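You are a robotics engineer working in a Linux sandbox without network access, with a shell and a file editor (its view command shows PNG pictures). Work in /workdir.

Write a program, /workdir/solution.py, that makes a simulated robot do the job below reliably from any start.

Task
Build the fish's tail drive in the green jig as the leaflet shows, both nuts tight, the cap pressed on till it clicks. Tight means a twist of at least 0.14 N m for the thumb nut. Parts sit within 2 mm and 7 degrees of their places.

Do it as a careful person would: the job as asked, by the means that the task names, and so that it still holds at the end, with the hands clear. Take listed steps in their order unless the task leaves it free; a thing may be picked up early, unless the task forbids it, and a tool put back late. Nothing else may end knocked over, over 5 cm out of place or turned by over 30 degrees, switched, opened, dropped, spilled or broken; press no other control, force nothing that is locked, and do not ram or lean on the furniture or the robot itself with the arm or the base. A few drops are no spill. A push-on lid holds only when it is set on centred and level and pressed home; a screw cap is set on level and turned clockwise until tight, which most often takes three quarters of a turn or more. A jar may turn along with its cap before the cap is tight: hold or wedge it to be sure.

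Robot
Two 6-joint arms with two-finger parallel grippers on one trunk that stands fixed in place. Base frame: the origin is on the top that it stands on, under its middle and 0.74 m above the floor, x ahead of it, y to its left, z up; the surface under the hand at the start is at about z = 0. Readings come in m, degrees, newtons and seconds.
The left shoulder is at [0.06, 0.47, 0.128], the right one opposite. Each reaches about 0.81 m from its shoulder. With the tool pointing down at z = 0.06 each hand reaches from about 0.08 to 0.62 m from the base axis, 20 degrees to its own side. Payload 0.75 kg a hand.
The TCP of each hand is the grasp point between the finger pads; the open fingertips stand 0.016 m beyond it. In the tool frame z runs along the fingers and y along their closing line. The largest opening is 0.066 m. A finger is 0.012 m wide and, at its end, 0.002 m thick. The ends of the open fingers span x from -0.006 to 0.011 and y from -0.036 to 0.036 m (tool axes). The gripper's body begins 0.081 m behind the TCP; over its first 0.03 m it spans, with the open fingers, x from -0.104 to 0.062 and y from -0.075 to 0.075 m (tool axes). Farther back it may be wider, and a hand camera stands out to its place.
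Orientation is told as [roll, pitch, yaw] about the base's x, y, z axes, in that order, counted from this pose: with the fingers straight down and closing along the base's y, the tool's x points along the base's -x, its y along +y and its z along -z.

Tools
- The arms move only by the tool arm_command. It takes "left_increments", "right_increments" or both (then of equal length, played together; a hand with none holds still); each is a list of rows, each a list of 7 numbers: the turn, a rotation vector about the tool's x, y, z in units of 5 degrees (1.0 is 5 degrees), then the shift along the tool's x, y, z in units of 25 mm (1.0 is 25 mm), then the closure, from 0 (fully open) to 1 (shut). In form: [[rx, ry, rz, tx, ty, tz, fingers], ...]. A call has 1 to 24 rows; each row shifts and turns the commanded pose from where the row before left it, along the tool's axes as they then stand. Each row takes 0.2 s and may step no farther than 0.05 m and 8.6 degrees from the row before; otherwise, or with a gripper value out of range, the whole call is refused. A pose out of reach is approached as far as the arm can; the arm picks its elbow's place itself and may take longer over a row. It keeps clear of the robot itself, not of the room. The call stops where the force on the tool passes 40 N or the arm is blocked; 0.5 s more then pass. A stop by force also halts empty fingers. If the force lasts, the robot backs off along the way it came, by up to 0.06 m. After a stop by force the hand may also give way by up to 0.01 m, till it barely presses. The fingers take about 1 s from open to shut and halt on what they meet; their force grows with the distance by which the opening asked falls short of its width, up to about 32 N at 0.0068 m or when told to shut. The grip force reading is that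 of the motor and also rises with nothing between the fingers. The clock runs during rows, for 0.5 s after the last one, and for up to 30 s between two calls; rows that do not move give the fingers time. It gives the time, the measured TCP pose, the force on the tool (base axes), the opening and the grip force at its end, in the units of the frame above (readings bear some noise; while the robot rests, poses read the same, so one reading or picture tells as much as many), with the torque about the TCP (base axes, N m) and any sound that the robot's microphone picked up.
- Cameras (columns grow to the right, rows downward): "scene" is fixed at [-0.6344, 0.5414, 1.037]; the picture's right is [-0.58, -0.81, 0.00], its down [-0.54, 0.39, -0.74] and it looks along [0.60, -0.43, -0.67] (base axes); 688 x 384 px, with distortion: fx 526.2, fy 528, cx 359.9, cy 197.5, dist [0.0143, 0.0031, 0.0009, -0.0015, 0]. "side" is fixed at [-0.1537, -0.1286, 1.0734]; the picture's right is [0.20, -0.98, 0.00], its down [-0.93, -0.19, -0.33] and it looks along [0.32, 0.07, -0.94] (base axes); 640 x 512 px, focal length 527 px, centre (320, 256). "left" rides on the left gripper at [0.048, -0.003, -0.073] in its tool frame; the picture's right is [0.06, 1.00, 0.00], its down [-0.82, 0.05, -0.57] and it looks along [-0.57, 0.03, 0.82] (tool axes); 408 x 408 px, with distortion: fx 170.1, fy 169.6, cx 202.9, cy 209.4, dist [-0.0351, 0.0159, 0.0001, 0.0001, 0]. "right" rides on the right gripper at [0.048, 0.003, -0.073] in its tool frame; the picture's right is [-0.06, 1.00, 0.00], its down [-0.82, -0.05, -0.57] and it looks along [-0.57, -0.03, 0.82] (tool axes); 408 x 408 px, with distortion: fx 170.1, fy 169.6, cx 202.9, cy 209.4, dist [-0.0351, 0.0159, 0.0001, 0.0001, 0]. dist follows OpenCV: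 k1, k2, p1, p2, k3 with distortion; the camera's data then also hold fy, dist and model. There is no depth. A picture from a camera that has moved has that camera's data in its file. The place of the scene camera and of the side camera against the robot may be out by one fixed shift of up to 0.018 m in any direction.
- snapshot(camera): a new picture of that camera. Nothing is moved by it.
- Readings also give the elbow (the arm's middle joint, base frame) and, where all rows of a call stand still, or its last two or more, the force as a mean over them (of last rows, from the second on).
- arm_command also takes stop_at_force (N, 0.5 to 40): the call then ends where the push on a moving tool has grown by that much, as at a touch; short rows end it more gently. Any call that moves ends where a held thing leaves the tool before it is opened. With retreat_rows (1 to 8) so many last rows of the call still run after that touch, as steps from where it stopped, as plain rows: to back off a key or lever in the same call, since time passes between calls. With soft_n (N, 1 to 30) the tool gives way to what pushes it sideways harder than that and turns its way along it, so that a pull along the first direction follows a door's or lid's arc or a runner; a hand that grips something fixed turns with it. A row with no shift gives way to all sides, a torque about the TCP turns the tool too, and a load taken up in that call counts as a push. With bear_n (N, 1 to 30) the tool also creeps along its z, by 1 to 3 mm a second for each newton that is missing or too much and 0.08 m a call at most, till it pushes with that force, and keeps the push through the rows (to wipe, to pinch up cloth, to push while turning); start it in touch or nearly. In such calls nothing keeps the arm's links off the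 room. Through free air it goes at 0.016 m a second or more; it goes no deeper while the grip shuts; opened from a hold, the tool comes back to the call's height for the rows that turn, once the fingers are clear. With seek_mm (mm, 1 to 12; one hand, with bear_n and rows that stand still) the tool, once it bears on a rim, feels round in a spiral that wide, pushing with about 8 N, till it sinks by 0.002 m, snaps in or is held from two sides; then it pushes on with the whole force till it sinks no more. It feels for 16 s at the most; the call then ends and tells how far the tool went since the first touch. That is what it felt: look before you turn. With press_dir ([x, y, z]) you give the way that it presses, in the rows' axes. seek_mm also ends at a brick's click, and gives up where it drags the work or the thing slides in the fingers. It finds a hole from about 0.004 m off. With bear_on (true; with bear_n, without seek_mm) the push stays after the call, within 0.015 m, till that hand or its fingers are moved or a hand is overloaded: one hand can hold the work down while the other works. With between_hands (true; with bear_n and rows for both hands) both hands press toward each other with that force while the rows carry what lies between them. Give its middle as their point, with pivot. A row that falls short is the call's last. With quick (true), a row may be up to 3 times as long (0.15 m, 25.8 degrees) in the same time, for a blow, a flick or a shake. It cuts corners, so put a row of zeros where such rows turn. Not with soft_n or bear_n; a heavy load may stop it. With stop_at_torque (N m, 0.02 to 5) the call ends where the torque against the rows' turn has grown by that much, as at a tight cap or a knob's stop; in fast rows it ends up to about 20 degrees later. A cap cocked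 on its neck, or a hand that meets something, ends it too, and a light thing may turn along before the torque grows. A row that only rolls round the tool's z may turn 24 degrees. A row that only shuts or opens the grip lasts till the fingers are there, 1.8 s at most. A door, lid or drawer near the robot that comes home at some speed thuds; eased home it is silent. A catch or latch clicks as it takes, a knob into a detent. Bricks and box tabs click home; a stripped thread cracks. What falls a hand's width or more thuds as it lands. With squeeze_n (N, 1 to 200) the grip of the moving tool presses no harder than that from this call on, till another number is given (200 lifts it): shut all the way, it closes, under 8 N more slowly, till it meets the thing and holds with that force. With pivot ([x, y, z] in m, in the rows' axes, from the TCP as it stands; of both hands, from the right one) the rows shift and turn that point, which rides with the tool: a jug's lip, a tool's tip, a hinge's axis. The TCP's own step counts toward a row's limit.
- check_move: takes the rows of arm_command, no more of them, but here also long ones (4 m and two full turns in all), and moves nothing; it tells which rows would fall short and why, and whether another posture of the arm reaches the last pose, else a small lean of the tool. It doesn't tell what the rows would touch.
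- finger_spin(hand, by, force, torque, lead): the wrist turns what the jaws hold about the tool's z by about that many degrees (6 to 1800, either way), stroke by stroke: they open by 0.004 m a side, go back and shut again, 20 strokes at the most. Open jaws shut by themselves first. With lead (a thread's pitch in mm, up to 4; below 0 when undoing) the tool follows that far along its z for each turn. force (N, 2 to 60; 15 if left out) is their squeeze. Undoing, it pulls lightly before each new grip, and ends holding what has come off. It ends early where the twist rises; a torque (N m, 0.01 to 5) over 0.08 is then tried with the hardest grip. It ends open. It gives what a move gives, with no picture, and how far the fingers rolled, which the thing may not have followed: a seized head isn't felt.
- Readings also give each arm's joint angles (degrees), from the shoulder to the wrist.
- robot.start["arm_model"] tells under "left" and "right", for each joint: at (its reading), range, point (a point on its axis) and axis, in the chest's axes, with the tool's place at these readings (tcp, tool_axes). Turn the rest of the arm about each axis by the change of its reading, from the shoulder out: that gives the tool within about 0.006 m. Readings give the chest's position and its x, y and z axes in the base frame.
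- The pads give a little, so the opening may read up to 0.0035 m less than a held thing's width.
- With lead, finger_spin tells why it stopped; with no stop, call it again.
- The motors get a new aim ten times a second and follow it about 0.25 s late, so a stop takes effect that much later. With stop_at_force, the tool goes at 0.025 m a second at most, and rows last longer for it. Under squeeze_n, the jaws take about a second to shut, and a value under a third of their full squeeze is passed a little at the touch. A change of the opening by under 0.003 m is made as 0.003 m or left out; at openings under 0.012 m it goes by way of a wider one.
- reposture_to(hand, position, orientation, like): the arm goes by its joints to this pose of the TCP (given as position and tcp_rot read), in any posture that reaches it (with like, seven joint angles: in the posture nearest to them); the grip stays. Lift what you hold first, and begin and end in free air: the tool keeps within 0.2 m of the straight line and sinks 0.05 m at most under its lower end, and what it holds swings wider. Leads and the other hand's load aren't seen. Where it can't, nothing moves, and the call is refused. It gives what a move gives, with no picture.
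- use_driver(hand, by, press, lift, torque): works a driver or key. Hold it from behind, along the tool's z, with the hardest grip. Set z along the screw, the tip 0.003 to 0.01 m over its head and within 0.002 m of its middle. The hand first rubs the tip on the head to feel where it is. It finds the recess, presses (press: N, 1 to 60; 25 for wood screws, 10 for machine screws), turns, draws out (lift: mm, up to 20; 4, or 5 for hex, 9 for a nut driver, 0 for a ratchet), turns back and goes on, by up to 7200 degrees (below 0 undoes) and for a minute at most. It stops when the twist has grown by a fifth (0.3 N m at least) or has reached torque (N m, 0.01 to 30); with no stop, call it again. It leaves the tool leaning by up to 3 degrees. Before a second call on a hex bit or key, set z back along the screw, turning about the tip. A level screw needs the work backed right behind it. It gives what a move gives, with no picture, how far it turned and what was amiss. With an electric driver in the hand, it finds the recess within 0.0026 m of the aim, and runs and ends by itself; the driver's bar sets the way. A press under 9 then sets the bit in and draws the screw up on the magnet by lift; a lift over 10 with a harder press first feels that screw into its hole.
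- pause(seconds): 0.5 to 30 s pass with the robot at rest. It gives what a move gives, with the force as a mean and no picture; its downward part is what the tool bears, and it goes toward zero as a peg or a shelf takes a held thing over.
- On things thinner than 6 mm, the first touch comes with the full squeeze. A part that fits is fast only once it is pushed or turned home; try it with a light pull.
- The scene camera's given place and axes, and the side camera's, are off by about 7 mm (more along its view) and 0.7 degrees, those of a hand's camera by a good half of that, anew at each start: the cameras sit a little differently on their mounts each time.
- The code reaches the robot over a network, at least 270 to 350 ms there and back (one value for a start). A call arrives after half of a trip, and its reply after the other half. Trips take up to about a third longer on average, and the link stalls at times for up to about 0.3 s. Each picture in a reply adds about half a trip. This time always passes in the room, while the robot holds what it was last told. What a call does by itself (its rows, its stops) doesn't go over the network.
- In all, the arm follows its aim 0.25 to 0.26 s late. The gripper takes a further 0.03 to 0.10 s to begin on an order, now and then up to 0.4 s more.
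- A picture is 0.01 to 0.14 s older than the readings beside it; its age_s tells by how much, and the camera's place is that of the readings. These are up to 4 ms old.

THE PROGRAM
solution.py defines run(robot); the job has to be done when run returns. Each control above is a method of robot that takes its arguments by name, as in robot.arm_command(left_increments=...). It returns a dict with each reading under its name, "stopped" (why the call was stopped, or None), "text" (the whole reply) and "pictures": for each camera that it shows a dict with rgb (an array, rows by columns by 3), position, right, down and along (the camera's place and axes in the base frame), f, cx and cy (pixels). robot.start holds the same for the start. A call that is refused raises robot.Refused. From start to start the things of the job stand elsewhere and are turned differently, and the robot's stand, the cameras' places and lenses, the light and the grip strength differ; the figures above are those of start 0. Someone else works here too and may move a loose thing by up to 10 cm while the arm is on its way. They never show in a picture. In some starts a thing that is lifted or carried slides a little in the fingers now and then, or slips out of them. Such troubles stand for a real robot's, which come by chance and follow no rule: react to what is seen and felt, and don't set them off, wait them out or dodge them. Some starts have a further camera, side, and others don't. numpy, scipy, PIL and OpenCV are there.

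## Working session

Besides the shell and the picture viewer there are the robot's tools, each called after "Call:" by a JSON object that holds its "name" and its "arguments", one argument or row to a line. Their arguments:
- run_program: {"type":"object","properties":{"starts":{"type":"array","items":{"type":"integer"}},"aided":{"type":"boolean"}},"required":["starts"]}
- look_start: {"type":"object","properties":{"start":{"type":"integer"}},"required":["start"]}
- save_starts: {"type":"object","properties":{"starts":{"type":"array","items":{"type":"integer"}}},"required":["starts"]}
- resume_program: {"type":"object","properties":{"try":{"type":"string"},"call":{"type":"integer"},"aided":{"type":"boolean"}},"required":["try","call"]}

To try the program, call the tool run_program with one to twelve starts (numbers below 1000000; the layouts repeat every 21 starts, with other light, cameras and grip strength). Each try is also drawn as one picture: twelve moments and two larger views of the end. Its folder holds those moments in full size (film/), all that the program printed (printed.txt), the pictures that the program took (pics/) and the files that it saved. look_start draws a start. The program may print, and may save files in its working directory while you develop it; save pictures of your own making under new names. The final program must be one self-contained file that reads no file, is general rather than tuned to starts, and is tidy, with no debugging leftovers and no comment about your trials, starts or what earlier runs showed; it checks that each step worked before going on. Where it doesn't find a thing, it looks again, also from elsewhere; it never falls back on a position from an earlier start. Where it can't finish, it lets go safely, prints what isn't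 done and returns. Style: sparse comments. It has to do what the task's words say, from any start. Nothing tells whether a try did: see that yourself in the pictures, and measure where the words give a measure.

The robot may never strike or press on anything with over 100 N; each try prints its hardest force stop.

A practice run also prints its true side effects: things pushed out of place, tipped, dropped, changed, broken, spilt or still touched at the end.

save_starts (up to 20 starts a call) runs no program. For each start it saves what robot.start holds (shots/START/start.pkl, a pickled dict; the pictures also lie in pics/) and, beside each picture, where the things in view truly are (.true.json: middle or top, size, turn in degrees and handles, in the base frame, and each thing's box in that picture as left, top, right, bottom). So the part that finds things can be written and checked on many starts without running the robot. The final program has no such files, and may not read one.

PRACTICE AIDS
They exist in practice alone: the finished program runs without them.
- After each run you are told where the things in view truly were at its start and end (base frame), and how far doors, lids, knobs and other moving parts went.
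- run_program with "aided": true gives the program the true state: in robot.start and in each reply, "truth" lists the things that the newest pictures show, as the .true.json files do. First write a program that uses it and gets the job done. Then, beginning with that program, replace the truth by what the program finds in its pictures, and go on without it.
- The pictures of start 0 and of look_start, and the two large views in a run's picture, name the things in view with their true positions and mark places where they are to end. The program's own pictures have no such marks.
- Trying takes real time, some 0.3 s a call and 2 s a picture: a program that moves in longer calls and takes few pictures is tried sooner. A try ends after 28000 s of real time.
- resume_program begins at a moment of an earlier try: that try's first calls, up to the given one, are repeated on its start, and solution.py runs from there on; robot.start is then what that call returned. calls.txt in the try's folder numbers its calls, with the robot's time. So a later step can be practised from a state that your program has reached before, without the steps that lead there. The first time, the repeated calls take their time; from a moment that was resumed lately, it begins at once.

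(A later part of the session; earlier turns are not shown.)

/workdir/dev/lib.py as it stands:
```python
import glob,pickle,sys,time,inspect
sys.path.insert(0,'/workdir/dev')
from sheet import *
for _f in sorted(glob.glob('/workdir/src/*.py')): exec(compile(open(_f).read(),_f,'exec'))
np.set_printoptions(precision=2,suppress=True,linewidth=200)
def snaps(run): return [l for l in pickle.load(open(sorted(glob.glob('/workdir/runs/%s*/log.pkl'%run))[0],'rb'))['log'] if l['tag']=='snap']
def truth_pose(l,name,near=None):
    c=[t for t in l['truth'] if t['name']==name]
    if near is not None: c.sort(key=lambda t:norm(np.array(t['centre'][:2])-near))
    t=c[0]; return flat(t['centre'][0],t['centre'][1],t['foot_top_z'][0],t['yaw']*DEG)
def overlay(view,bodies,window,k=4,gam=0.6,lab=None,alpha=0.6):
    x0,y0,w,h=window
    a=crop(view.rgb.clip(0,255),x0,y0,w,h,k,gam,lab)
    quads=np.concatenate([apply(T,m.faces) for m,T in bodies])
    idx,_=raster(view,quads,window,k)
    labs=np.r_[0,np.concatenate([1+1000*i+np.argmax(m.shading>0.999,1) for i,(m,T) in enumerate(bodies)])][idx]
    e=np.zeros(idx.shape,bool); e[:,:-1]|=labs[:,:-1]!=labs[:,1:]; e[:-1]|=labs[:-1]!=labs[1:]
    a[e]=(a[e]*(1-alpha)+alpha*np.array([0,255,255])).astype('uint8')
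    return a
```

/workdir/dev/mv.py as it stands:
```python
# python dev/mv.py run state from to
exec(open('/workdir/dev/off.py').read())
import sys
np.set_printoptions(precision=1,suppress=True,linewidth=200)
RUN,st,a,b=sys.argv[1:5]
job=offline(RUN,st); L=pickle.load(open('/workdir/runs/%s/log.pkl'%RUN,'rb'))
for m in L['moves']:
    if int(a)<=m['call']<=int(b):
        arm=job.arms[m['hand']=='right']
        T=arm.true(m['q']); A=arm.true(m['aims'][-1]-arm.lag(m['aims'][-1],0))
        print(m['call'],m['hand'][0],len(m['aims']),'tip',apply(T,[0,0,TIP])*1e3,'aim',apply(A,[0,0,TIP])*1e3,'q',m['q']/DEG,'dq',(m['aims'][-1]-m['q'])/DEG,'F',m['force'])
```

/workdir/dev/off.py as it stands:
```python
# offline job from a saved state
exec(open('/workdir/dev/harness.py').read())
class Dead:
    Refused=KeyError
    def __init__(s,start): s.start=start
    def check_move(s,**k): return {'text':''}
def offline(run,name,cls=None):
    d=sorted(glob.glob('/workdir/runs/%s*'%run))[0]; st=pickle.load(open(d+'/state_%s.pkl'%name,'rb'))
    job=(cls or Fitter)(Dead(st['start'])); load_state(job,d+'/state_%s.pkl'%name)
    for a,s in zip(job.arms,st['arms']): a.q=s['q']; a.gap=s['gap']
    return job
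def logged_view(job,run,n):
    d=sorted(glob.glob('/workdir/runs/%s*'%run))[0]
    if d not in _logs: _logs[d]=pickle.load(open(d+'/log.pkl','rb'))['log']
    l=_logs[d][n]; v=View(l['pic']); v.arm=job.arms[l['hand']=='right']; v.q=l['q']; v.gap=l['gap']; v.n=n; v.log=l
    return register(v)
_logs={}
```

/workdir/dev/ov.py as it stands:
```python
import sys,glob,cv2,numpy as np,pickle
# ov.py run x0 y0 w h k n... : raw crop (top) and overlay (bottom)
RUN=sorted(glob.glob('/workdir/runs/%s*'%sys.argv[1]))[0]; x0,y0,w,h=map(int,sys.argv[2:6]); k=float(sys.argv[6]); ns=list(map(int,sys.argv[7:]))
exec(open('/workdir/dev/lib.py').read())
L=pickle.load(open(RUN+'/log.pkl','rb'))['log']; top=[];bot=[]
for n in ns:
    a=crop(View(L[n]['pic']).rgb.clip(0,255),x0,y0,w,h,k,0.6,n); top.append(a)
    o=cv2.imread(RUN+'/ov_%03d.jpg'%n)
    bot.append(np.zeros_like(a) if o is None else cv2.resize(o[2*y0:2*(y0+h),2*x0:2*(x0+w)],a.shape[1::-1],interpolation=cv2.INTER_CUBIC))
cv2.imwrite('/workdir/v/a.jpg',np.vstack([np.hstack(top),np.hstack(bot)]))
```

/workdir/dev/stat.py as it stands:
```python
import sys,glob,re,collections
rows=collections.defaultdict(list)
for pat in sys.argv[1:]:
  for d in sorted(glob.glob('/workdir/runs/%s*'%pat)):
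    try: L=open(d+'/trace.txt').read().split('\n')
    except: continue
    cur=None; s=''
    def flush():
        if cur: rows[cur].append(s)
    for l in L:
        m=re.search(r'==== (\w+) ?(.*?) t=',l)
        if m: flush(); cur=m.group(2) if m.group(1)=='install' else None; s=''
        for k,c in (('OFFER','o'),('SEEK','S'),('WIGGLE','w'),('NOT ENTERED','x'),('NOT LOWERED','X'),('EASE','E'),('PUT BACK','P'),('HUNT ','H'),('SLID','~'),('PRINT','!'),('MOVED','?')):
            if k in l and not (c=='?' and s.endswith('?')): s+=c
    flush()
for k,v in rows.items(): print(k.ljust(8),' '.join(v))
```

Call:
{"name": "run_program", "arguments": {
  "starts": [252,253,254,255,256,257,259,261,262,264],
  "aided": true
}}

```text
start 252: the program ran to its end; ended at 1680 s after 779 calls; force stops 0; side effects: none; picture: runs/064_start252/film.png
truly, at the start (base frame, m): drive chassis middle [0.263, 0.366, 0.024], turned 28.0 degrees; drive motor middle [0.198, 0.101, 0.008], turned 156.0 degrees; crown gear middle [0.142, 0.118, 0.008], turned 126.0 degrees; middle gear middle [0.042, 0.198, 0.008], turned -156.0 degrees; sector gear middle [0.249, 0.045, 0.017], turned 57.0 degrees; gear bridge middle [0.101, -0.248, 0.015], turned -75.0 degrees; fin arm middle [0.222, -0.462, 0.011], turned 128.0 degrees; tail fin middle [0.297, -0.343, 0.095], turned 1.0 degrees; thumb nut middle [0.2, -0.234, 0.008], turned 122.0 degrees; thumb nut middle [0.275, -0.065, 0.008], turned 89.0 degrees; shaft cap middle [0.207, -0.402, 0.007], turned -83.0 degrees; fin stand middle [0.297, -0.343, 0.012], turned -89.0 degrees; leaflet middle [0.459, -0.049, 0.133], turned -81.0 degrees; bridge rest middle [0.102, -0.251, 0.006], turned -75.0 degrees
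truly, at the end (base frame, m): drive chassis middle [0.165, -0.05, 0.034], turned -90.0 degrees; drive motor middle [0.165, -0.008, 0.022], turned -90.0 degrees; crown gear middle [0.165, -0.037, 0.022], turned 87.0 degrees; middle gear middle [0.165, -0.057, 0.03], turned -174.0 degrees; sector gear middle [0.165, -0.082, 0.046], turned -90.0 degrees; gear bridge middle [0.165, -0.05, 0.042], turned -90.0 degrees; fin arm middle [0.165, -0.084, 0.058], turned -91.0 degrees; tail fin middle [0.165, -0.084, 0.137], turned -91.0 degrees; thumb nut middle [0.165, -0.121, 0.053], turned 69.0 degrees; thumb nut middle [0.165, 0.021, 0.053], turned 109.0 degrees; shaft cap middle [0.165, -0.085, 0.062], turned -174.0 degrees; fin stand middle [0.297, -0.343, 0.012], turned -90.0 degrees; bridge rest middle [0.102, -0.251, 0.006], turned -75.0 degrees
finished

start 253: the program ran to its end; ended at 1474 s after 691 calls; force stops 0; side effects: none; picture: runs/064_start253/film.png
truly, at the start (base frame, m): drive chassis middle [0.229, 0.339, 0.024], turned 146.0 degrees; drive motor middle [0.005, 0.16, 0.008], turned 12.0 degrees; crown gear middle [0.259, 0.222, 0.008], turned -55.0 degrees; middle gear middle [0.203, 0.192, 0.008], turned -95.0 degrees; sector gear middle [0.234, 0.087, 0.017], turned -70.0 degrees; gear bridge middle [0.038, -0.235, 0.015], turned -104.0 degrees; fin arm middle [0.201, -0.144, 0.011], turned 87.0 degrees; tail fin middle [0.279, -0.271, 0.095], turned 0.0 degrees; thumb nut middle [0.246, -0.021, 0.008], turned -5.0 degrees; thumb nut middle [0.111, -0.34, 0.008], turned 176.0 degrees; shaft cap middle [0.319, -0.03, 0.007], turned -48.0 degrees; leaflet middle [0.483, 0.177, 0.133], turned -79.0 degrees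; fin stand middle [0.279, -0.271, 0.012], turned -90.0 degrees; bridge rest middle [0.037, -0.237, 0.006], turned -104.0 degrees
truly, at the end (base frame, m): drive chassis middle [0.165, 0.05, 0.034], turned -90.0 degrees; drive motor middle [0.165, 0.091, 0.022], turned -90.0 degrees; crown gear middle [0.165, 0.063, 0.022], turned -84.0 degrees; middle gear middle [0.165, 0.043, 0.03], turned -76.0 degrees; sector gear middle [0.164, 0.018, 0.046], turned -87.0 degrees; gear bridge middle [0.164, 0.051, 0.042], turned -90.0 degrees; fin arm middle [0.164, 0.016, 0.058], turned -87.0 degrees; tail fin middle [0.164, 0.016, 0.137], turned -87.0 degrees; thumb nut middle [0.165, 0.121, 0.053], turned -71.0 degrees; thumb nut middle [0.164, -0.021, 0.053], turned 165.0 degrees; shaft cap middle [0.164, 0.016, 0.062], turned -34.0 degrees; fin stand middle [0.276, -0.272, 0.012], turned -91.0 degrees; leaflet middle [0.483, 0.177, 0.133], turned -79.0 degrees; bridge rest middle [0.037, -0.237, 0.006], turned -104.0 degrees
finished

start 254: the program ran to its end; ended at 1741 s after 831 calls; force stops 0; side effects: none; picture: runs/064_start254/film.png
truly, at the start (base frame, m): drive chassis middle [0.292, 0.372, 0.024], turned 19.0 degrees; drive motor middle [0.196, 0.179, 0.008], turned -72.0 degrees; crown gear middle [0.038, 0.09, 0.008], turned -39.0 degrees; middle gear middle [0.113, 0.172, 0.008], turned 141.0 degrees; sector gear middle [0.263, -0.14, 0.017], turned 98.0 degrees; gear bridge middle [0.002, -0.216, 0.015], turned -78.0 degrees; fin arm middle [0.264, 0.017, 0.011], turned -3.0 degrees; tail fin middle [0.148, -0.242, 0.095], turned 18.0 degrees; thumb nut middle [0.094, -0.007, 0.008], turned -92.0 degrees; thumb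 nut middle [0.268, -0.073, 0.008], turned 16.0 degrees; shaft cap middle [0.066, -0.342, 0.007], turned 153.0 degrees; leaflet middle [0.427, -0.016, 0.133], turned -86.0 degrees; fin stand middle [0.148, -0.242, 0.012], turned -72.0 degrees; bridge rest middle [0.002, -0.218, 0.006], turned -78.0 degrees
truly, at the end (base frame, m): drive chassis middle [0.165, -0.05, 0.034], turned -90.0 degrees; drive motor middle [0.165, -0.009, 0.022], turned -90.0 degrees; crown gear middle [0.165, -0.037, 0.022], turned -149.0 degrees; middle gear middle [0.165, -0.057, 0.03], turned 135.0 degrees; sector gear middle [0.164, -0.082, 0.046], turned -84.0 degrees; gear bridge middle [0.164, -0.049, 0.042], turned -90.0 degrees; fin arm middle [0.165, -0.084, 0.058], turned -84.0 degrees; tail fin middle [0.165, -0.083, 0.137], turned -84.0 degrees; thumb nut middle [0.164, -0.121, 0.053], turned -22.0 degrees; thumb nut middle [0.165, 0.021, 0.053], turned 24.0 degrees; shaft cap middle [0.164, -0.084, 0.062], turned 128.0 degrees; fin stand middle [0.187, -0.241, 0.012], turned -72.0 degrees; bridge rest middle [0.002, -0.218, 0.006], turned -78.0 degrees
the left arm stopped: stopped in row 6 (left hand): the held thing left the tool; the commanded pose is now the measured one; trying again
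the chassis fell beside its seat; trying again
finished

start 255: the program ran to its end; ended at 1542 s after 717 calls; force stops 0; side effects: none; picture: runs/064_start255/film.png
truly, at the start (base frame, m): drive chassis middle [0.202, 0.313, 0.024], turned -125.0 degrees; drive motor middle [0.071, 0.202, 0.008], turned -109.0 degrees; crown gear middle [0.012, 0.121, 0.008], turned 119.0 degrees; middle gear middle [0.238, 0.078, 0.008], turned 25.0 degrees; sector gear middle [0.069, 0.316, 0.017], turned -67.0 degrees; gear bridge middle [0.027, -0.177, 0.015], turned -96.0 degrees; fin arm middle [0.219, -0.195, 0.011], turned 88.0 degrees; tail fin middle [0.172, -0.326, 0.095], turned 30.0 degrees; thumb nut middle [0.266, -0.057, 0.008], turned -135.0 degrees; thumb nut middle [0.213, -0.132, 0.008], turned 48.0 degrees; shaft cap middle [0.071, 0.019, 0.007], turned -161.0 degrees; fin stand middle [0.172, -0.326, 0.012], turned -60.0 degrees; leaflet middle [0.504, 0.065, 0.133], turned -89.0 degrees
truly, at the end (base frame, m): drive chassis middle [0.166, 0.0, 0.034], turned -90.0 degrees; drive motor middle [0.166, 0.041, 0.022], turned -90.0 degrees; crown gear middle [0.166, 0.013, 0.022], turned 112.0 degrees; middle gear middle [0.166, -0.007, 0.03], turned -30.0 degrees; sector gear middle [0.165, -0.032, 0.046], turned -88.0 degrees; gear bridge middle [0.165, 0.0, 0.042], turned -90.0 degrees; fin arm middle [0.166, -0.034, 0.058], turned 92.0 degrees; tail fin middle [0.166, -0.034, 0.137], turned -88.0 degrees; thumb nut middle [0.165, 0.071, 0.053], turned -116.0 degrees; thumb nut middle [0.166, -0.071, 0.053], turned 18.0 degrees; shaft cap middle [0.165, -0.034, 0.062], turned -96.0 degrees; fin stand middle [0.172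, -0.326, 0.012], turned -60.0 degrees
the right arm stopped: stopped in row 6 (right hand): the held thing left the tool; the commanded pose is now the measured one; trying again
finished

start 256: the program ran to its end; ended at 1626 s after 727 calls; force stops 0; side effects: none; picture: runs/064_start256/film.png
truly, at the start (base frame, m): drive chassis middle [0.125, 0.258, 0.024], turned -125.0 degrees; drive motor middle [0.349, 0.408, 0.008], turned 70.0 degrees; crown gear middle [0.225, 0.255, 0.008], turned 63.0 degrees; middle gear middle [0.216, 0.433, 0.008], turned 66.0 degrees; sector gear middle [0.338, 0.046, 0.017], turned -20.0 degrees; gear bridge middle [0.03, -0.198, 0.015], turned -123.0 degrees; fin arm middle [0.247, -0.109, 0.011], turned 71.0 degrees; tail fin middle [0.19, -0.265, 0.095], turned 29.0 degrees; thumb nut middle [0.254, 0.013, 0.008], turned -12.0 degrees; thumb nut middle [0.33, -0.194, 0.008], turned -132.0 degrees; shaft cap middle [0.068, -0.343, 0.007], turned 45.0 degrees; leaflet middle [0.494, 0.081, 0.133], turned -95.0 degrees; fin stand middle [0.19, -0.265, 0.012], turned -61.0 degrees; bridge rest middle [0.029, -0.2, 0.006], turned -123.0 degrees
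truly, at the end (base frame, m): drive chassis middle [0.165, 0.05, 0.034], turned -90.0 degrees; drive motor middle [0.165, 0.091, 0.022], turned -90.0 degrees; crown gear middle [0.165, 0.063, 0.022], turned 44.0 degrees; middle gear middle [0.165, 0.043, 0.03], turned -13.0 degrees; sector gear middle [0.165, 0.018, 0.046], turned -90.0 degrees; gear bridge middle [0.165, 0.051, 0.042], turned -91.0 degrees; fin arm middle [0.164, 0.016, 0.058], turned 90.0 degrees; tail fin middle [0.164, 0.015, 0.137], turned -90.0 degrees; thumb nut middle [0.166, 0.121, 0.053], turned -62.0 degrees; thumb nut middle [0.165, -0.021, 0.053], turned -136.0 degrees; shaft cap middle [0.165, 0.016, 0.062], turned 105.0 degrees; fin stand middle [0.19, -0.265, 0.012], turned -61.0 degrees; bridge rest middle [0.029, -0.2, 0.006], turned -123.0 degrees
finished

start 257: the program ran to its end; ended at 1311 s after 525 calls; force stops 0; side effects: none; picture: runs/064_start257/film.png
truly, at the start (base frame, m): drive chassis middle [0.252, 0.068, 0.024], turned -77.0 degrees; drive motor middle [0.21, 0.411, 0.008], turned -108.0 degrees; crown gear middle [0.234, 0.186, 0.008], turned 100.0 degrees; middle gear middle [0.108, 0.345, 0.008], turned -16.0 degrees; sector gear middle [0.343, 0.296, 0.017], turned -140.0 degrees; gear bridge middle [0.055, -0.138, 0.015], turned -84.0 degrees; fin arm middle [0.073, -0.287, 0.011], turned 19.0 degrees; tail fin middle [0.251, -0.203, 0.095], turned -8.0 degrees; thumb nut middle [0.174, -0.24, 0.008], turned -8.0 degrees; thumb nut middle [0.252, -0.055, 0.008], turned -40.0 degrees; shaft cap middle [0.12, -0.297, 0.007], turned -65.0 degrees; leaflet middle [0.416, 0.017, 0.133], turned -90.0 degrees; fin stand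 middle [0.251, -0.203, 0.012], turned -98.0 degrees; bridge rest middle [0.055, -0.141, 0.006], turned -84.0 degrees
truly, at the end (base frame, m): drive chassis middle [0.167, 0.018, 0.037], turned -93.0 degrees; drive motor middle [0.169, 0.059, 0.024], turned -92.0 degrees; crown gear middle [0.168, 0.03, 0.025], turned 84.0 degrees; middle gear middle [0.151, 0.045, 0.032], turned -44.0 degrees; sector gear middle [0.343, 0.296, 0.017], turned -140.0 degrees; gear bridge middle [0.055, -0.138, 0.015], turned -84.0 degrees; fin arm middle [0.073, -0.287, 0.011], turned 19.0 degrees; tail fin middle [0.251, -0.203, 0.095], turned -8.0 degrees; thumb nut middle [0.174, -0.24, 0.008], turned -8.0 degrees; thumb nut middle [0.252, -0.055, 0.008], turned -40.0 degrees; shaft cap middle [0.12, -0.297, 0.007], turned -65.0 degrees; fin stand middle [0.251, -0.203, 0.012], turned -98.0 degrees
arm_command was refused: row 1 steps farther than a row can; nothing moved; trying again
the middle is nowhere to be seen; trying again
the middle is nowhere to be seen; trying again
the middle is nowhere to be seen; trying again
the middle is nowhere to be seen; trying again
the middle is nowhere to be seen; trying again
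FAILED at install middle Trouble('it did not work out in six tries')

start 259: the program ran to its end; ended at 1539 s after 728 calls; force stops 0; side effects: none; picture: runs/064_start259/film.png
truly, at the start (base frame, m): drive chassis middle [0.067, 0.201, 0.024], turned 91.0 degrees; drive motor middle [0.162, 0.193, 0.008], turned -61.0 degrees; crown gear middle [0.076, 0.066, 0.008], turned -150.0 degrees; middle gear middle [0.168, 0.317, 0.008], turned 74.0 degrees; sector gear middle [0.148, 0.112, 0.017], turned -108.0 degrees; gear bridge middle [0.026, -0.281, 0.015], turned -92.0 degrees; fin arm middle [0.009, -0.116, 0.011], turned -93.0 degrees; tail fin middle [0.359, -0.245, 0.095], turned 32.0 degrees; thumb nut middle [0.202, -0.334, 0.008], turned -97.0 degrees; thumb nut middle [0.268, -0.046, 0.008], turned 72.0 degrees; shaft cap middle [0.301, -0.381, 0.007], turned -116.0 degrees; fin stand middle [0.359, -0.245, 0.012], turned -58.0 degrees; leaflet middle [0.468, 0.1, 0.133], turned -78.0 degrees; bridge rest middle [0.026, -0.284, 0.006], turned -92.0 degrees
truly, at the end (base frame, m): drive chassis middle [0.165, -0.05, 0.034], turned -90.0 degrees; drive motor middle [0.165, -0.008, 0.022], turned -90.0 degrees; crown gear middle [0.165, -0.037, 0.022], turned 169.0 degrees; middle gear middle [0.165, -0.057, 0.03], turned 75.0 degrees; sector gear middle [0.164, -0.082, 0.046], turned -88.0 degrees; gear bridge middle [0.164, -0.049, 0.042], turned -90.0 degrees; fin arm middle [0.165, -0.085, 0.058], turned 92.0 degrees; tail fin middle [0.165, -0.085, 0.137], turned -88.0 degrees; thumb nut middle [0.165, 0.021, 0.053], turned -60.0 degrees; thumb nut middle [0.165, -0.121, 0.053], turned 72.0 degrees;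 shaft cap middle [0.165, -0.084, 0.062], turned -38.0 degrees; fin stand middle [0.358, -0.245, 0.012], turned -57.0 degrees; bridge rest middle [0.026, -0.284, 0.006], turned -92.0 degrees
the fin is not between the fingers; trying again
finished

start 261: the program ran to its end; ended at 1878 s after 865 calls; force stops 0; side effects: none; picture: runs/064_start261/film.png
truly, at the start (base frame, m): drive chassis middle [0.011, 0.259, 0.024], turned 99.0 degrees; drive motor middle [0.173, 0.194, 0.008], turned -137.0 degrees; crown gear middle [0.208, 0.345, 0.008], turned 92.0 degrees; middle gear middle [0.236, 0.418, 0.008], turned 39.0 degrees; sector gear middle [0.264, 0.268, 0.017], turned -104.0 degrees; gear bridge middle [-0.04, -0.185, 0.015], turned -67.0 degrees; fin arm middle [0.232, 0.039, 0.011], turned 142.0 degrees; tail fin middle [0.228, -0.157, 0.095], turned 40.0 degrees; thumb nut middle [0.038, -0.265, 0.008], turned -167.0 degrees; thumb nut middle [0.096, -0.27, 0.008], turned 74.0 degrees; shaft cap middle [0.06, -0.311, 0.007], turned -19.0 degrees; leaflet middle [0.452, 0.016, 0.133], turned -89.0 degrees; fin stand middle [0.228, -0.157, 0.012], turned -50.0 degrees
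truly, at the end (base frame, m): drive chassis middle [0.116, 0.051, 0.034], turned -90.0 degrees; drive motor middle [0.116, 0.092, 0.022], turned -90.0 degrees; crown gear middle [0.116, 0.063, 0.022], turned 42.0 degrees; middle gear middle [0.116, 0.043, 0.03], turned -19.0 degrees; sector gear middle [0.116, 0.018, 0.046], turned -90.0 degrees; gear bridge middle [0.115, 0.051, 0.042], turned -91.0 degrees; fin arm middle [0.116, 0.017, 0.058], turned -90.0 degrees; tail fin middle [0.116, 0.017, 0.137], turned -90.0 degrees; thumb nut middle [0.116, -0.02, 0.053], turned -141.0 degrees; thumb nut middle [0.116, 0.122, 0.053], turned -11.0 degrees; shaft cap middle [0.116, 0.016, 0.062], turned -45.0 degrees; fin stand middle [0.228, -0.194, 0.012], turned -51.0 degrees
finished

start 262: the program ran to its end; ended at 1643 s after 746 calls; force stops 0; side effects: none; picture: runs/064_start262/film.png
truly, at the start (base frame, m): drive chassis middle [0.076, 0.243, 0.024], turned 18.0 degrees; drive motor middle [0.304, -0.04, 0.008], turned -43.0 degrees; crown gear middle [0.184, 0.331, 0.008], turned 154.0 degrees; middle gear middle [0.047, 0.077, 0.008], turned -111.0 degrees; sector gear middle [0.246, -0.099, 0.017], turned 14.0 degrees; gear bridge middle [0.032, -0.215, 0.015], turned -108.0 degrees; fin arm middle [0.152, -0.27, 0.011], turned 31.0 degrees; tail fin middle [0.277, -0.314, 0.095], turned -4.0 degrees; thumb nut middle [0.146, -0.179, 0.008], turned 49.0 degrees; thumb nut middle [0.035, -0.343, 0.008], turned 173.0 degrees; shaft cap middle [0.322, -0.409, 0.007], turned 113.0 degrees; leaflet middle [0.51, -0.066, 0.133], turned -96.0 degrees; fin stand middle [0.277, -0.314, 0.012], turned -94.0 degrees; bridge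 rest middle [0.031, -0.217, 0.006], turned -108.0 degrees
truly, at the end (base frame, m): drive chassis middle [0.165, 0.0, 0.034], turned -90.0 degrees; drive motor middle [0.166, 0.042, 0.022], turned -90.0 degrees; crown gear middle [0.166, 0.013, 0.022], turned 122.0 degrees; middle gear middle [0.165, -0.007, 0.03], turned -40.0 degrees; sector gear middle [0.165, -0.032, 0.046], turned -86.0 degrees; gear bridge middle [0.165, 0.0, 0.042], turned -90.0 degrees; fin arm middle [0.166, -0.033, 0.058], turned -86.0 degrees; tail fin middle [0.166, -0.033, 0.137], turned -86.0 degrees; thumb nut middle [0.166, 0.071, 0.053], turned 46.0 degrees; thumb nut middle [0.165, -0.071, 0.053], turned 160.0 degrees; shaft cap middle [0.165, -0.034, 0.062], turned -103.0 degrees; fin stand middle [0.277, -0.314, 0.012], turned -94.0 degrees; bridge rest middle [0.031, -0.217, 0.006], turned -108.0 degrees
finished

start 264: the program ran to its end; ended at 1530 s after 716 calls; force stops 0; side effects: none; picture: runs/064_start264/film.png
truly, at the start (base frame, m): drive chassis middle [0.08, -0.227, 0.024], turned -173.0 degrees; drive motor middle [0.286, -0.296, 0.008], turned 44.0 degrees; crown gear middle [0.24, -0.43, 0.008], turned 78.0 degrees; middle gear middle [0.05, -0.116, 0.008], turned 126.0 degrees; sector gear middle [0.152, -0.319, 0.017], turned 32.0 degrees; gear bridge middle [0.222, 0.156, 0.015], turned 79.0 degrees; fin arm middle [0.105, 0.191, 0.011], turned -16.0 degrees; tail fin middle [0.019, 0.24, 0.095], turned -179.0 degrees; thumb nut middle [0.32, 0.218, 0.008], turned -17.0 degrees; thumb nut middle [0.269, 0.003, 0.008], turned 77.0 degrees; shaft cap middle [0.02, 0.072, 0.007], turned 135.0 degrees; bridge rest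 middle [0.222, 0.159, 0.006], turned 79.0 degrees
truly, at the end (base frame, m): drive chassis middle [0.135, -0.05, 0.034], turned 90.0 degrees; drive motor middle [0.135, -0.091, 0.022], turned 89.0 degrees; crown gear middle [0.135, -0.063, 0.022], turned 147.0 degrees; middle gear middle [0.135, -0.043, 0.03], turned 131.0 degrees; sector gear middle [0.135, -0.018, 0.046], turned 93.0 degrees; gear bridge middle [0.136, -0.051, 0.042], turned 90.0 degrees; fin arm middle [0.136, -0.015, 0.058], turned 93.0 degrees; tail fin middle [0.136, -0.016, 0.137], turned -87.0 degrees; thumb nut middle [0.135, 0.021, 0.053], turned -47.0 degrees; thumb nut middle [0.134, -0.121, 0.053], turned 93.0 degrees; shaft cap middle [0.135, -0.016, 0.062], turned 106.0 degrees; bridge rest middle [0.222, 0.159, 0.006], turned 79.0 degrees; fin stand middle [-0.018, 0.229, 0.012], turned 92.0 degrees
the left arm stopped: left hand out of reach, approached as far as the arm can; trying again
the left arm stopped: left hand out of reach, approached as far as the arm can; trying again
the left arm stopped: left hand out of reach, approached as far as the arm can; trying again
the left arm stopped: left hand out of reach, approached as far as the arm can; trying again
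the left arm stopped: left hand out of reach, approached as far as the arm can; trying again
finished
```

```bash
cd /workdir; python dev/stat.py 064; sed -n '/install middle/,$p' runs/064_start257/trace.txt | cut -c1-200 | head -60
```

```text
chassis  o o ! H! o~ ow ow o o o o o
crown    oS o o oSw ow o ?Ho o o o
motor    owSxo owS ow ow owS owS o ?Ho ow ow
middle   ow o o o o oSw~w!? ?o?Sxo?SxoSxo~SwwwXo?w?wwE?E?H! H! H! H! H! o o ?Ho o
sector   o o o o o o o oS o
bridge   owxowwwXo~w ow oww owxow!  o oww ow o~wwwXowxowxow ow
nut 1    o o o o o o oxoxoxow o o
nut 2    o o~ o o o o o o o
arm      o o o ?Ho o o o o ?o
cap      o o ?ow o o ~ow o o !!!! ! o
fin      owxo o o~ o~ oE ! o owwwXowwwXowxow ow ow
[168] ==== install middle t=398 cpu 73 mem 398
[170] plan middle cost 1.1 left yaw -60 lean 8 width 10
[174]  loose middle pic 44 share 0.61 moved [-0.4  1.1 -0.4  0.   0.  -2.1] [113.1 345.2  -0.4] yaw -2.1 tilt 0.0 TRUTH [108. 345.] yaw -16 tilt 0 z [ 0. 15.]
[175]   NO REACH
[177] plan middle cost 1.0 left yaw -60 lean 16 width 10
[182]  loose middle pic 45 share 0.52 moved [-0.1  0.3  0.1  0.   0.  -0.1] [113.  345.5  -0.3] yaw -2.2 tilt 0.0 TRUTH [108. 345.] yaw -16 tilt 0 z [ 0. 15.]
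[186]  loose middle pic 46 share 0.43 moved [-0.   0.   0.3  0.   0.   0.2] [113.  345.6  -0. ] yaw -2.0 tilt 0.0 TRUTH [108. 345.] yaw -16 tilt 0 z [ 0. 15.]
[190]  held middle pic 47 share 0.43 change [-0.2  0.2 -0.2 -0.   0.  -0.5  1. ] gap 7.5 TRUTH [108. 346.] yaw -16 tilt 0 z [25. 40.]
[193]   OFFER [0. 0.]
[194]  works middle pic 48 shares [0.31 0.64 0.52] tool [-0.2  0.2  0.5  0.3  0.2  0. ] first [ 0.2 -0.1  0.  -0.4 -0.3  0.7  1. ] off [-0.2 -1.3 21.1 -0.5 -0.3 76. ]
[195]    offset [ 1.7 15.3] xy [1.7 0.1] F [-0.7  0.7 -1.4]
[197]    offset [ 2.  14.4] xy [-0.2  2. ] F [-0.5  3.4 -1.3]
[199]    offset [ 0.1 16.1] xy [ 0.  -0.1] F [-1.1  4.7 -1.4]
[200]    offset [ 0.3 10.7] xy [ 0.  -0.3] F [-2.   8.9 -1.1]
[201]    !!  stopped in row 3 (left hand): it sank and bears again, or is held from two sides; the commanded pose is now the measured one
[202]    sync moved [0. 0. 0.] F before [-1.5  6.  -0.9]
[202]    SEEK went [ 0.1 -1.  -5.1] F [ 2.  -9.2  3.1]
[202]    offset [1.3 5.6] xy [ 0.1 -1.3] F [ 2.  -9.2  3.1]
[204]  works middle pic 49 shares [0.09 0.62 0.5 ] tool [-0.4  0.3  0.3  0.3  0.2  0. ] first [-0.5  1.1 -0.3  1.6  1.   0.2 -0.5] off [ 0.3  0.2  5.2  0.5  1.6 75.5]
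[204]    offset [0.3 5.2] xy [ 0.2 -0.3] F [-0.9  2.4  6.4]
[204]    WIGGLE
[206]  works middle pic 50 shares [-0.1   0.63  0.48] tool [-0.4 -0.   0.1  0.4  0.2  0. ] first [-0.1  0.   0.2  0.8  0.6  0.1 -0.3] off [ 0.1  0.1  3.   0.5  1.  74.9]
[206]    SLID 50 [-1.7 -0.1 -2.6 -0.  12.9  1. ]
[206]  works middle pic 50 shares [0.21 0.63 0.49] tool [-0.4 -0.   0.1  0.4  0.2  0. ] first [-0.2  0.1 -0.   0.4  0.6 -0.2 -1.3] off [-0.4 -0.2  6.2  5.6 14.6 73.4]
[206]    offset [0.4 6.2] xy [-0.2  0.4] F [-2.8 10.9  0.6]
[206]    WIGGLE
[207] PRINT arm_command was refused: row 1 steps farther than a row can; nothing moved; trying again
[209]    ?? MOVED chassis [165.  49.  34.] [166.  50.  75.] tilt 0
[209]    ?? MOVED motor [166.  90.  22.] [166.  90.  64.] tilt 0
[209]    ?? MOVED crown [166.  63.  22.] [166.  62.  64.] tilt 0
[209] ==== install middle t=482 cpu 83 mem 398
[210]    ?? MOVED motor [166.  90.  64.] [166.  87.  51.] tilt 14
[210]    ?? MOVED crown [166.  62.  64.] [166.  60.  57.] tilt 14
[211]    ?? MOVED chassis [166.  50.  75.] [165.  43.  37.] tilt 2
[211]    ?? MOVED motor [166.  87.  51.] [164.  84.  23.] tilt 2
[211]    ?? MOVED crown [166.  60.  57.] [165.  55.  24.] tilt 2
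[211]   OFFER [0. 0.]
[212]  works middle pic 51 shares [0.14 0.77 0.44] tool [-0.4  0.9  0.2  0.5  0.3 -0.1] first [ 0.   0.1 -0.  -0.3 -0.2 -3.3 -1.1] off [-0.9  0.9 22.  -0.6  0.4 71.8]
[213]    offset [ 0.8 17.9] xy [ 0.8 -0.3] F [-1.1  3.6  1.1]
[215]    offset [ 1.  17.7] xy [ 0.3 -1. ] F [ 1.  -8.1  5.4]
[217]    offset [ 0.5 17.5] xy [-0.2 -0.5] F [ 0.9 -3.9  4.5]
[218]    offset [ 1.1 17.4] xy [-0.1 -1.1] F [-1.2  6.8 10.4]
[219]    ?? MOVED chassis [165.  43.  37.] [166.  32.  37.] tilt 2
[219]    ?? MOVED motor [164.  84.  23.] [165.  72.  23.] tilt 2
[219]    ?? MOVED crown [165.  55.  24.] [165.  43.  25.] tilt 3
[220]    sync moved [-0.  -0.1  0.1] F before [-1.8  9.3  6. ]
[220]    SEEK went [-3.5 -0.2 -3. ] F [ 0.6 -3.3  1.5]
[220]    offset [ 3.8 14.4] xy [-3.6 -1.1] F [ 0.6 -3.3  1.5]
[220]    NOT ENTERED
[221]   OFFER [0. 0.]
[222]  works middle pic 52 shares [0.17 0.7  0.19] tool [-0.2 -0.2  0.2 -0.1 -0.  -0.1] first [-0.1  0.2 -0.5 -0.7 -0.4  3.5  3.4] off [ 1.1 -4.3 19.3  0.1 -2.4 79. ]
[223]    offset [ 1.  15.3] xy [-0.9  0.3] F [ 0.  -2.4 -0.4]
[225]    offset [ 1.2 16.4] xy [ 0.5 -1.2] F [-0.1 -1.2 -0.3]
[227]    offset [ 0.2 16.2] xy [-0.1  0.2] F [-2.3  6.6 -2.4]
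[228]    offset [ 0.8 13.8] xy [ 0.3 -0.7] F [-0.2  2.7  5.8]
[229]    ?? MOVED chassis [166.  32.  37.] [164.  20.  37.] tilt 3
[229]    ?? MOVED motor [165.  72.  23.] [164.  61.  23.] tilt 3
[229]    ?? MOVED crown [165.  43.  25.] [164.  32.  25.] tilt 3
[230]    sync moved [-0.2  0.4  0.1] F before [ 1.8 -2.2  7.7]
[230]    SEEK went [-3.9 -0.7 -1.8] F [-0.6  2.9 -2. ]
```

```bash
cd /workdir; python dev/ov.py 064_start257 140 150 130 130 2.2 46 47 48 49 50
```

```text
(no output)
```

View /workdir/v/a.jpg

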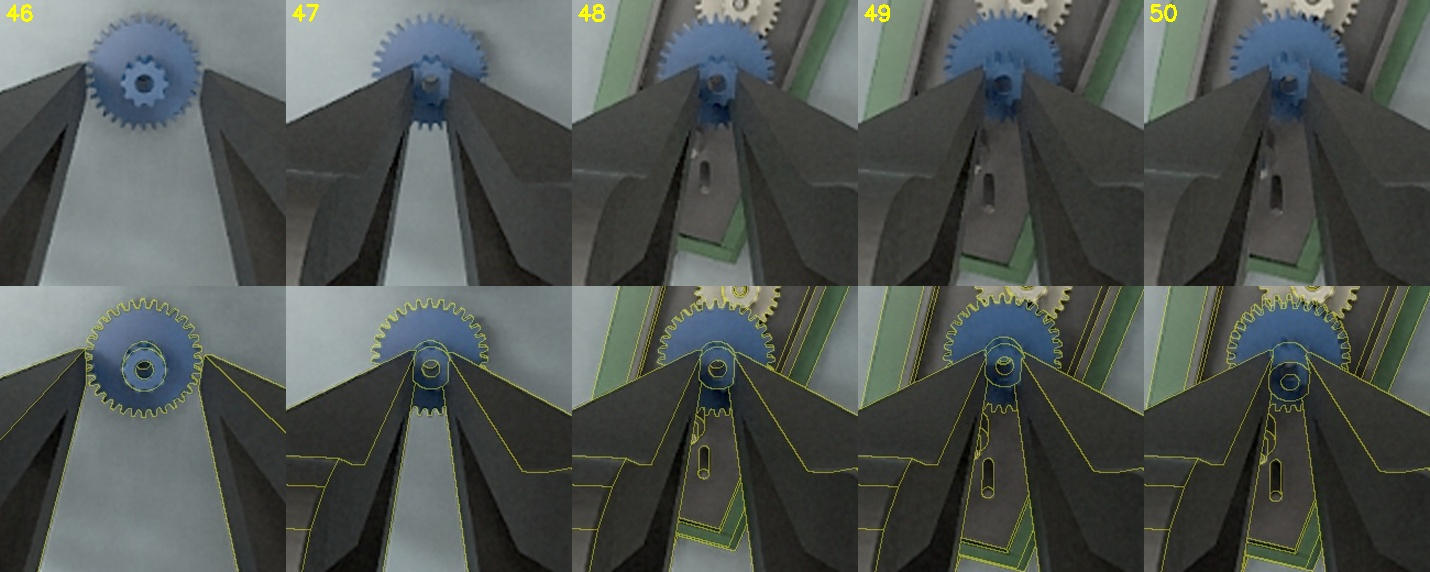

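```bash
cd /workdir; sed -n '/install cap/,/STATE cap/p' runs/064_start264/trace.txt | cut -c1-160 | head -24; echo; sed -n '/install fin/,$p' runs/064_start259/trace.txt | cut -c1-200; echo; grep -B6 -A8 "left the tool; the commanded pose is now the measured one$" runs/064_start255/trace.txt | cut -c1-200; grep -h "check_move" runs/064_start257/calls.txt | cut -c1-200 | head -3
```

```text
[606] ==== install cap t=1249 cpu 126 mem 367
[606] plan cap cost 2.9 left yaw 15 lean 16 width 14
[612]  loose cap pic 86 share 0.77 moved [ 0.  -0.3 -0.5  0.   0.   1.1] [24.3 72.7 -0.5] yaw 1.1 tilt 0.0 TRUTH [20. 72.] yaw 135 tilt 0 z [ 0. 13.]
[616]  loose cap pic 87 share 0.55 moved [-0.2  0.1 -0.   0.   0.   0.2] [24.1 72.8 -0.5] yaw 1.3 tilt 0.0 TRUTH [20. 72.] yaw 135 tilt 0 z [ 0. 13.]
[617] PRINT the left arm stopped: left hand out of reach, approached as far as the arm can; trying again
[618] PRINT the left arm stopped: left hand out of reach, approached as far as the arm can; trying again
[619] PRINT the left arm stopped: left hand out of reach, approached as far as the arm can; trying again
[620] PRINT the left arm stopped: left hand out of reach, approached as far as the arm can; trying again
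[622] ==== install cap t=1280 cpu 129 mem 367
[622] plan cap cost 3.2 left yaw -165 lean 16 width 14
[629]  loose cap pic 88 share 0.49 moved [-0.3 -0.1  0.5  0.   0.   1.5] [23.9 72.7 -0. ] yaw 2.8 tilt 0.0 TRUTH [20. 72.] yaw 135 tilt 0 z [ 0. 13.]
[632] PRINT the left arm stopped: left hand out of reach, approached as far as the arm can; trying again
[634] ==== install cap t=1310 cpu 133 mem 367
[634] plan cap cost 3.3 left yaw 30 lean 32 width 14
[640]  loose cap pic 89 share 0.55 moved [ 0.3  0.2 -0.2  0.   0.  -0.3] [24.2 72.9 -0.2] yaw 2.5 tilt 0.0 TRUTH [20. 72.] yaw 135 tilt 0 z [ 0. 13.]
[644]  loose cap pic 90 share 0.37 moved [ 0.1 -0.1  0.1  0.   0.  -0.1] [24.3 72.8 -0.2] yaw 2.4 tilt 0.0 TRUTH [20. 72.] yaw 135 tilt 0 z [ 0. 13.]
[648]  held cap pic 91 share 0.79 change [ 0.   0.2 -0.1 -0.1  0.3 -0.1  2.7] gap 12.9 TRUTH [21. 73.] yaw 135 tilt 0 z [22. 35.]
[651]   OFFER [0. 0.]
[652]  works cap pic 92 shares [0.83 0.82 0.86 0.  ] tool [-0.9  0.9 -0.2  0.4  0.3 -0.1] first [ 0.1 -0.  -0.  -0.1  0.2 -0.2  2.1] off [   0.     1.1   15.5  
[653]    offset [1.  6.9] xy [-0.4  0.9] F [ 1.3 -2.  -1.9]
[655]    offset [ 0.5 10.4] xy [ 0.3 -0.4] F [-1.   1.  -0.7]
[656]    offset [0.3 2.8] xy [0.  0.3] F [-1.5  3.2 -1.8]
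[658]  works cap pic 93 shares [0.62 0.81 0.82 0.  ] tool [-0.8  1.1 -0.1  0.4  0.3  0. ] first [ 0.   0.  -0.   0.   0.1 -0.8  1.6] off [   0.8    0.2   -0.1  
[658]    offset [ 0.8 -0.1] xy [-0.2  0.8] F [-2.   5.3 -1.9]

[681] ==== install fin t=1426 cpu 154 mem 398
[681] plan fin cost 0.6 right yaw 0 lean 0 width 3
[685]  loose fin pic 97 share 0.62 moved [ -1.1   0.3 -12.5   0.    0.   -3.4] [ 350.4 -237.1   -0.5] yaw 122.6 tilt 0.0 TRUTH [ 359. -245.] yaw 122 tilt 0 z [ 12. 177.]
[689]  loose fin pic 98 share 0.49 moved [ 2.6 -1.5  0.9  0.   0.  -0.3] [ 350.2 -234.1    0.4] yaw 122.3 tilt 0.0 TRUTH [ 359. -245.] yaw 122 tilt 0 z [ 12. 177.]
[691]  loose fin NOT SEEN pic 99 TRUTH [ 359. -245.] yaw 122 tilt 0 z [ 12. 177.]
[691] PRINT the fin is not between the fingers; trying again
[692] ==== install fin t=1452 cpu 155 mem 398
[692] plan fin cost 0.6 right yaw 0 lean 0 width 3
[696]  loose fin pic 100 share 0.62 moved [-8.   2.2 12.5  0.   0.   0.7] [ 352.6 -242.    12.8] yaw 123.0 tilt 0.0 TRUTH [ 359. -245.] yaw 122 tilt 0 z [ 12. 177.]
[700]  loose fin pic 101 share 0.35 moved [-0.4  0.6 -0.5  0.   0.  -0.2] [ 352.3 -242.7   12.3] yaw 122.7 tilt 0.0 TRUTH [ 359. -245.] yaw 122 tilt 0 z [ 12. 177.]
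[702]  loose fin pic 102 share 0.48 moved [-0.2 -0.5  0.2  0.   0.  -0.1] [ 352.9 -242.5   12.5] yaw 122.7 tilt 0.0 TRUTH [ 359. -245.] yaw 122 tilt 0 z [ 12. 177.]
[706]  held fin pic 103 share 0.51 change [-0.4 -0.3 -0.2 -0.2  0.1 -0.1  0.6] gap 2.1 TRUTH [ 358. -245.] yaw 123 tilt 1 z [ 34. 200.]
[709]   OFFER [0. 0.]
[710]  works fin pic 104 shares [0.6  0.82 0.83 0.7 ] tool [-1.  -0.6  0.9 -0.3  0.3 -0. ] first [-0.3 -0.1 -0.  -0.1  0.1  0.   0.4] off [ 0.8 -1.  23.9  0.2  0.5  0.4]
[711]    offset [ 0.7 16.7] xy [ 0.7 -0.1] F [-0.4 -0.8 -1.9]
[713]    offset [ 1.3 15.7] xy [ 0.2 -1.2] F [-1.4 -3.9 -3.3]
[715]    offset [ 0.9 19.2] xy [0.9 0.2] F [0.9 0.4 0.6]
[717]  works fin pic 105 shares [0.57 0.81 0.8  0.43] tool [-1.  -0.4  0.6 -0.2  0.4 -0.1] first [-0.   0.1 -0.   0.  -0.   0.   0.1] off [-0.2 -2.1 11.8 -0.5 -0.   0.4]
[717]    offset [ 2.3 11.8] xy [-0.2 -2. ] F [ 0.2 -4.1 -1.9]
[719]  works fin pic 106 shares [0.58 0.8  0.8  0.48] tool [-1.2 -0.3  0.5 -0.1  0.3  0. ] first [ 0.2 -0.   0.2 -0.   0.1 -0.   0.1] off [ 0.1 -0.9 -0.3 -0.4 -0.2 -0.1]
[719]    offset [ 1.  -0.2] xy [ 0.1 -0.9] F [ 0.2  0.6 -0.8]
[727]  seated fin pic 107 shares [0.83 0.7  0.86 0.  ] tool [ 0.4 -1.3  0.1 -0.5 -0.2 -0.1] col 0.99 off [ 0.  -0.5 -2.  -0.1 -0.1 -0.4] TRUTH [165. -85.] yaw 2 tilt 0 z [ 55. 220.]
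[727]  CHECK fin 0.0 TRUTH [165. -85.] yaw 2 tilt 0 z [ 55. 220.]
[727] STATE fin call 727 t=1530
[727] END ok

[274]   OFFER [0. 0.]
[275]  works bridge pic 66 shares [0.7  0.83 0.79 0.41] tool [ 0.3  0.6  0.3  0.6  0.  -0.1] first [-0.3  0.2  0.5  0.  -1.   0.2  1.8] off [ 0.3 -1.5 33.2 -0.1 -0.6  0. ]
[276]    offset [ 0.7 21.8] xy [0.2 0.6] F [ 1.8  5.4 -0.1]
[278]  works bridge pic 67 shares [0.74 0.8  0.77 0.41] tool [ 0.4 -0.2  0.1  0.1 -0.1  0. ] first [ 0.  -0.1 -0.3  0.1  0.9 -0.1  2.2] off [-0.8  1.4 18.3 -0.4  1.2 -0.4]
[278]    offset [ 2.1 19.7] xy [1.4 0.9] F [1.4 6.3 5.5]
[278]    WIGGLE
[279]    !!  stopped in row 6 (right hand): the held thing left the tool; the commanded pose is now the measured one
[279] PRINT the right arm stopped: stopped in row 6 (right hand): the held thing left the tool; the commanded pose is now the measured one; trying again
[283] ==== install bridge t=694 cpu 115 mem 390
[287]  seated bridge pic 68 shares [0.85 0.8  0.82 0.77] tool [ 0.3 -0.1  0.3 -0.1 -0.1  0.1] col 0.90 off [-0.3  0.1  0.  -1.   0.9  0.7] TRUTH [165.   1.] yaw -89 tilt 0 z [39. 45.]
[287]  CHECK bridge 0.0 TRUTH [165.   1.] yaw -89 tilt 0 z [39. 45.]
[287] STATE bridge call 287 t=702
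[287] ==== install nut 1 t=702 cpu 118 mem 390
[287] plan nut 1 cost 0.7 right yaw 60 lean 8 width 21
[292]  loose nut 1 pic 69 share 0.77 moved [-0.2  0.5 -0.1  0.   0.   0.9] [267.9 -56.4  -0.1] yaw 0.9 tilt 0.0 TRUTH [266. -57.] yaw -135 tilt 0 z [ 0. 16.]
59 172.0 s check_move
92 257.6 s check_move
118 311.2 s check_move
```

```bash
cd /workdir; export OMP_NUM_THREADS=1; python dev/mv.py 064_start264 arm 612 633 | cut -c1-190; python dev/mv.py 062_start239 bridge 290 293 | cut -c1-190;  python dev/mv.py 063_start249 chassis 114 117 | cut -c1-190; sed -n '/install crown/,+8p' runs/063_start249/trace.txt | cut -c1-160
```

```text
614 l 4 tip [27.6 72.7 29.8] aim [27.4 73.6 28.9] q [ 86.2  14.1 110.1  18.6  55.5  89.9] dq [ 0.  -0.8 -0.3 -0.  -0.  -0.1] F [-0.7  2.5 -1.1]
615 l 8 tip [31.4 72.9  4.9] aim [27.4 73.6  3.9] q [ 85.6  16.8 111.8  19.7  51.4  88.1] dq [ 0.6 -0.7 -0.5 -0.   0.1 -0.1] F [ 1.4  1.1 -0.1]
617 l 8 tip [30.1 74.   6. ] aim [27.3 73.7  3.9] q [ 85.8  16.8 111.6  19.5  52.1  89.1] dq [ 0.4 -0.7 -0.2  0.1 -0.7 -1.1] F [ 2.1  0.2 -7. ]
618 l 11 tip [30.1 73.9  6.3] aim [30.1 74.1 68.4] q [ 85.8  16.7 111.6  19.5  52.1  89. ] dq [-0.  -7.1 -5.  -2.4 10.3  4.4] F [ 1.1  0.7 -7.3]
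619 l 11 tip [30.  73.6  6.8] aim [30.1 73.9 68.3] q [ 85.8  16.7 111.5  19.5  52.2  89.2] dq [-0.  -7.1 -4.9 -2.4 10.1  4.2] F [ 2.3 -0.4 -5.6]
620 l 11 tip [30.  73.4  7.1] aim [30.  73.6 68.3] q [ 85.8  16.7 111.4  19.5  52.2  89.1] dq [-0.  -7.1 -4.9 -2.4 10.   4.3] F [ 1.1  0.1 -6.6]
621 l 11 tip [26.9 72.4 74.4] aim [30.  73.4 68.3] q [ 86.4   9.6 107.   16.9  62.1  93.3] dq [-0.6  0.1 -0.5  0.2  0.2  0.1] F [ 0.4 -1.1 -2.4]
623 l 2 tip [27.3 72.6 74.6] aim [26.9 72.4 74.4] q [ 86.4   9.6 106.9  16.6  62.2  93.3] dq [-0.  -0.8 -0.4  0.2 -0.1 -0.1] F [ 0.9 -2.4  0.1]
624 l 12 tip [176.2 128.1 149. ] aim [175.6 128.5 150.7] q [ 71.2   1.3 101.   -1.   79.4  61.6] dq [ 0.  -1.  -0.5  0.1  0.1 -0.1] F [ 0.8 -1.7 -1. ]
626 l 28 tip [ 91.1 123.  163.5] aim [ 90.  120.9 165. ] q [ 85.2  -1.4 101.4  -1.5  81.9 -92.1] dq [ 0.1 -0.8 -0.7  0.3 -0.3 -0. ] F [ 0.3  2.5 -2.5]
627 l 10 tip [19.9 72.2 79.2] aim [21.  71.9 78. ] q [ 87.7   9.3 106.2  16.2  62.9 -83.7] dq [-0.2 -0.6 -0.5  0.1  0.1 -0.4] F [-1.3  3.8 -1.9]
628 l 10 tip [20.1 70.6 29.5] aim [21.  71.9 28.4] q [ 87.6  14.2 110.   18.   54.8 -87.4] dq [-0.2 -0.9 -0.1  0.1 -0.2  0. ] F [-0.3  1.8 -0.9]
631 l 4 tip [21.2 71.3 29.4] aim [20.7 71.8 29.5] q [ 87.4  14.1 110.1  18.   54.8 -87.4] dq [ 0.1 -0.9 -0.4  0.   0.   0.1] F [-0.2 -2.5  0.1]
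632 l 8 tip [21.1 69.1 24.3] aim [20.7 71.8  6.3] q [ 87.5  14.4 111.   18.4  52.6 -88.4] dq [-0.   1.4  0.2  0.6 -1.5 -0.6] F [ 1.7  5.3 18. ]
633 l 11 tip [21.  74.3 61.8] aim [21.1 69.1 78.9] q [ 87.5  11.1 107.3  16.4  61.3 -84.6] dq [ 0.  -2.7 -1.3 -0.   0.5 -0.1] F [ 0.   2.  -3.3]
290 l 14 tip [ 50.9 124.9 127.8] aim [ 51.2 127.3 127.5] q [ 90.7  -0.7 107.2   1.9  73.2  50.8] dq [ 0.1 -1.2  0.2 -0.1 -0.3 -0.1] F [-0.2 -6.5  0.8]
291 l 7 tip [  9.2 121.6 110.7] aim [  9.4 122.3 109. ] q [ 97.6   1.4 108.    1.7  70.1  48.4] dq [-0.  -0.8 -0.1  0.  -0.4 -0. ] F [ 1.  -0.6  0. ]
292 l 8 tip [-16.1  92.9 126.1] aim [-23.9  86.9 129.1] q [100.7   6.6  98.3   1.8  75.   66.9] dq [ 0.9  0.2 -2.4  0.   0.6  5.1] F [ 1.9  8.2 -2.8]
115 l 26 tip [ 70.5 155.7 156.3] aim [ 70.9 155.7 155.6] q [ 86.9  -7.4 109.    3.2  77.8 -59.6] dq [-0.2 -0.6 -0.3  0.1 -0.2 -0.4] F [ 0.5 -6.7  2.1]
116 l 10 tip [ 22.7 118.   93.4] aim [  6.1 107.9  68. ] q [ 94.8   3.5 108.9   3.3  67.3 -41.4] dq [ 2.4  3.2 -0.4 -0.  -4.2  5.5] F [ 0.8  6.8 -1.3]
[111] ==== install crown t=307 cpu 52 mem 376
[111] plan crown cost 0.5 left yaw -135 lean 0 width 10
[116] PRINT the left arm stopped: left hand out of reach, approached as far as the arm can; trying again
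[117] ==== install crown t=323 cpu 53 mem 376
[117] plan crown cost 0.6 left yaw -150 lean 8 width 10
[121]  loose crown pic 34 share 0.79 moved [ 1.4 -0.3 -0.3  0.   0.   2.4] [  9.9 110.   -0.3] yaw 2.4 tilt 0.0 TRUTH [ 14. 107.] yaw 166 tilt 0 z [ 0. 16.]
[125]  loose crown pic 35 share 0.68 moved [-0.   0.  -0.2  0.   0.  -0.4] [  9.9 110.   -0.5] yaw 2.0 tilt 0.0 TRUTH [ 14. 107.] yaw 166 tilt 0 z [ 0. 16.]
[129]  held crown pic 36 share 0.66 change [-0.  -0.1 -0.2 -0.5  0.9  0.1  0.7] gap 7.5 TRUTH [ 13. 108.] yaw 166 tilt 0 z [24. 40.]
[134]   OFFER [0. 0.]
```

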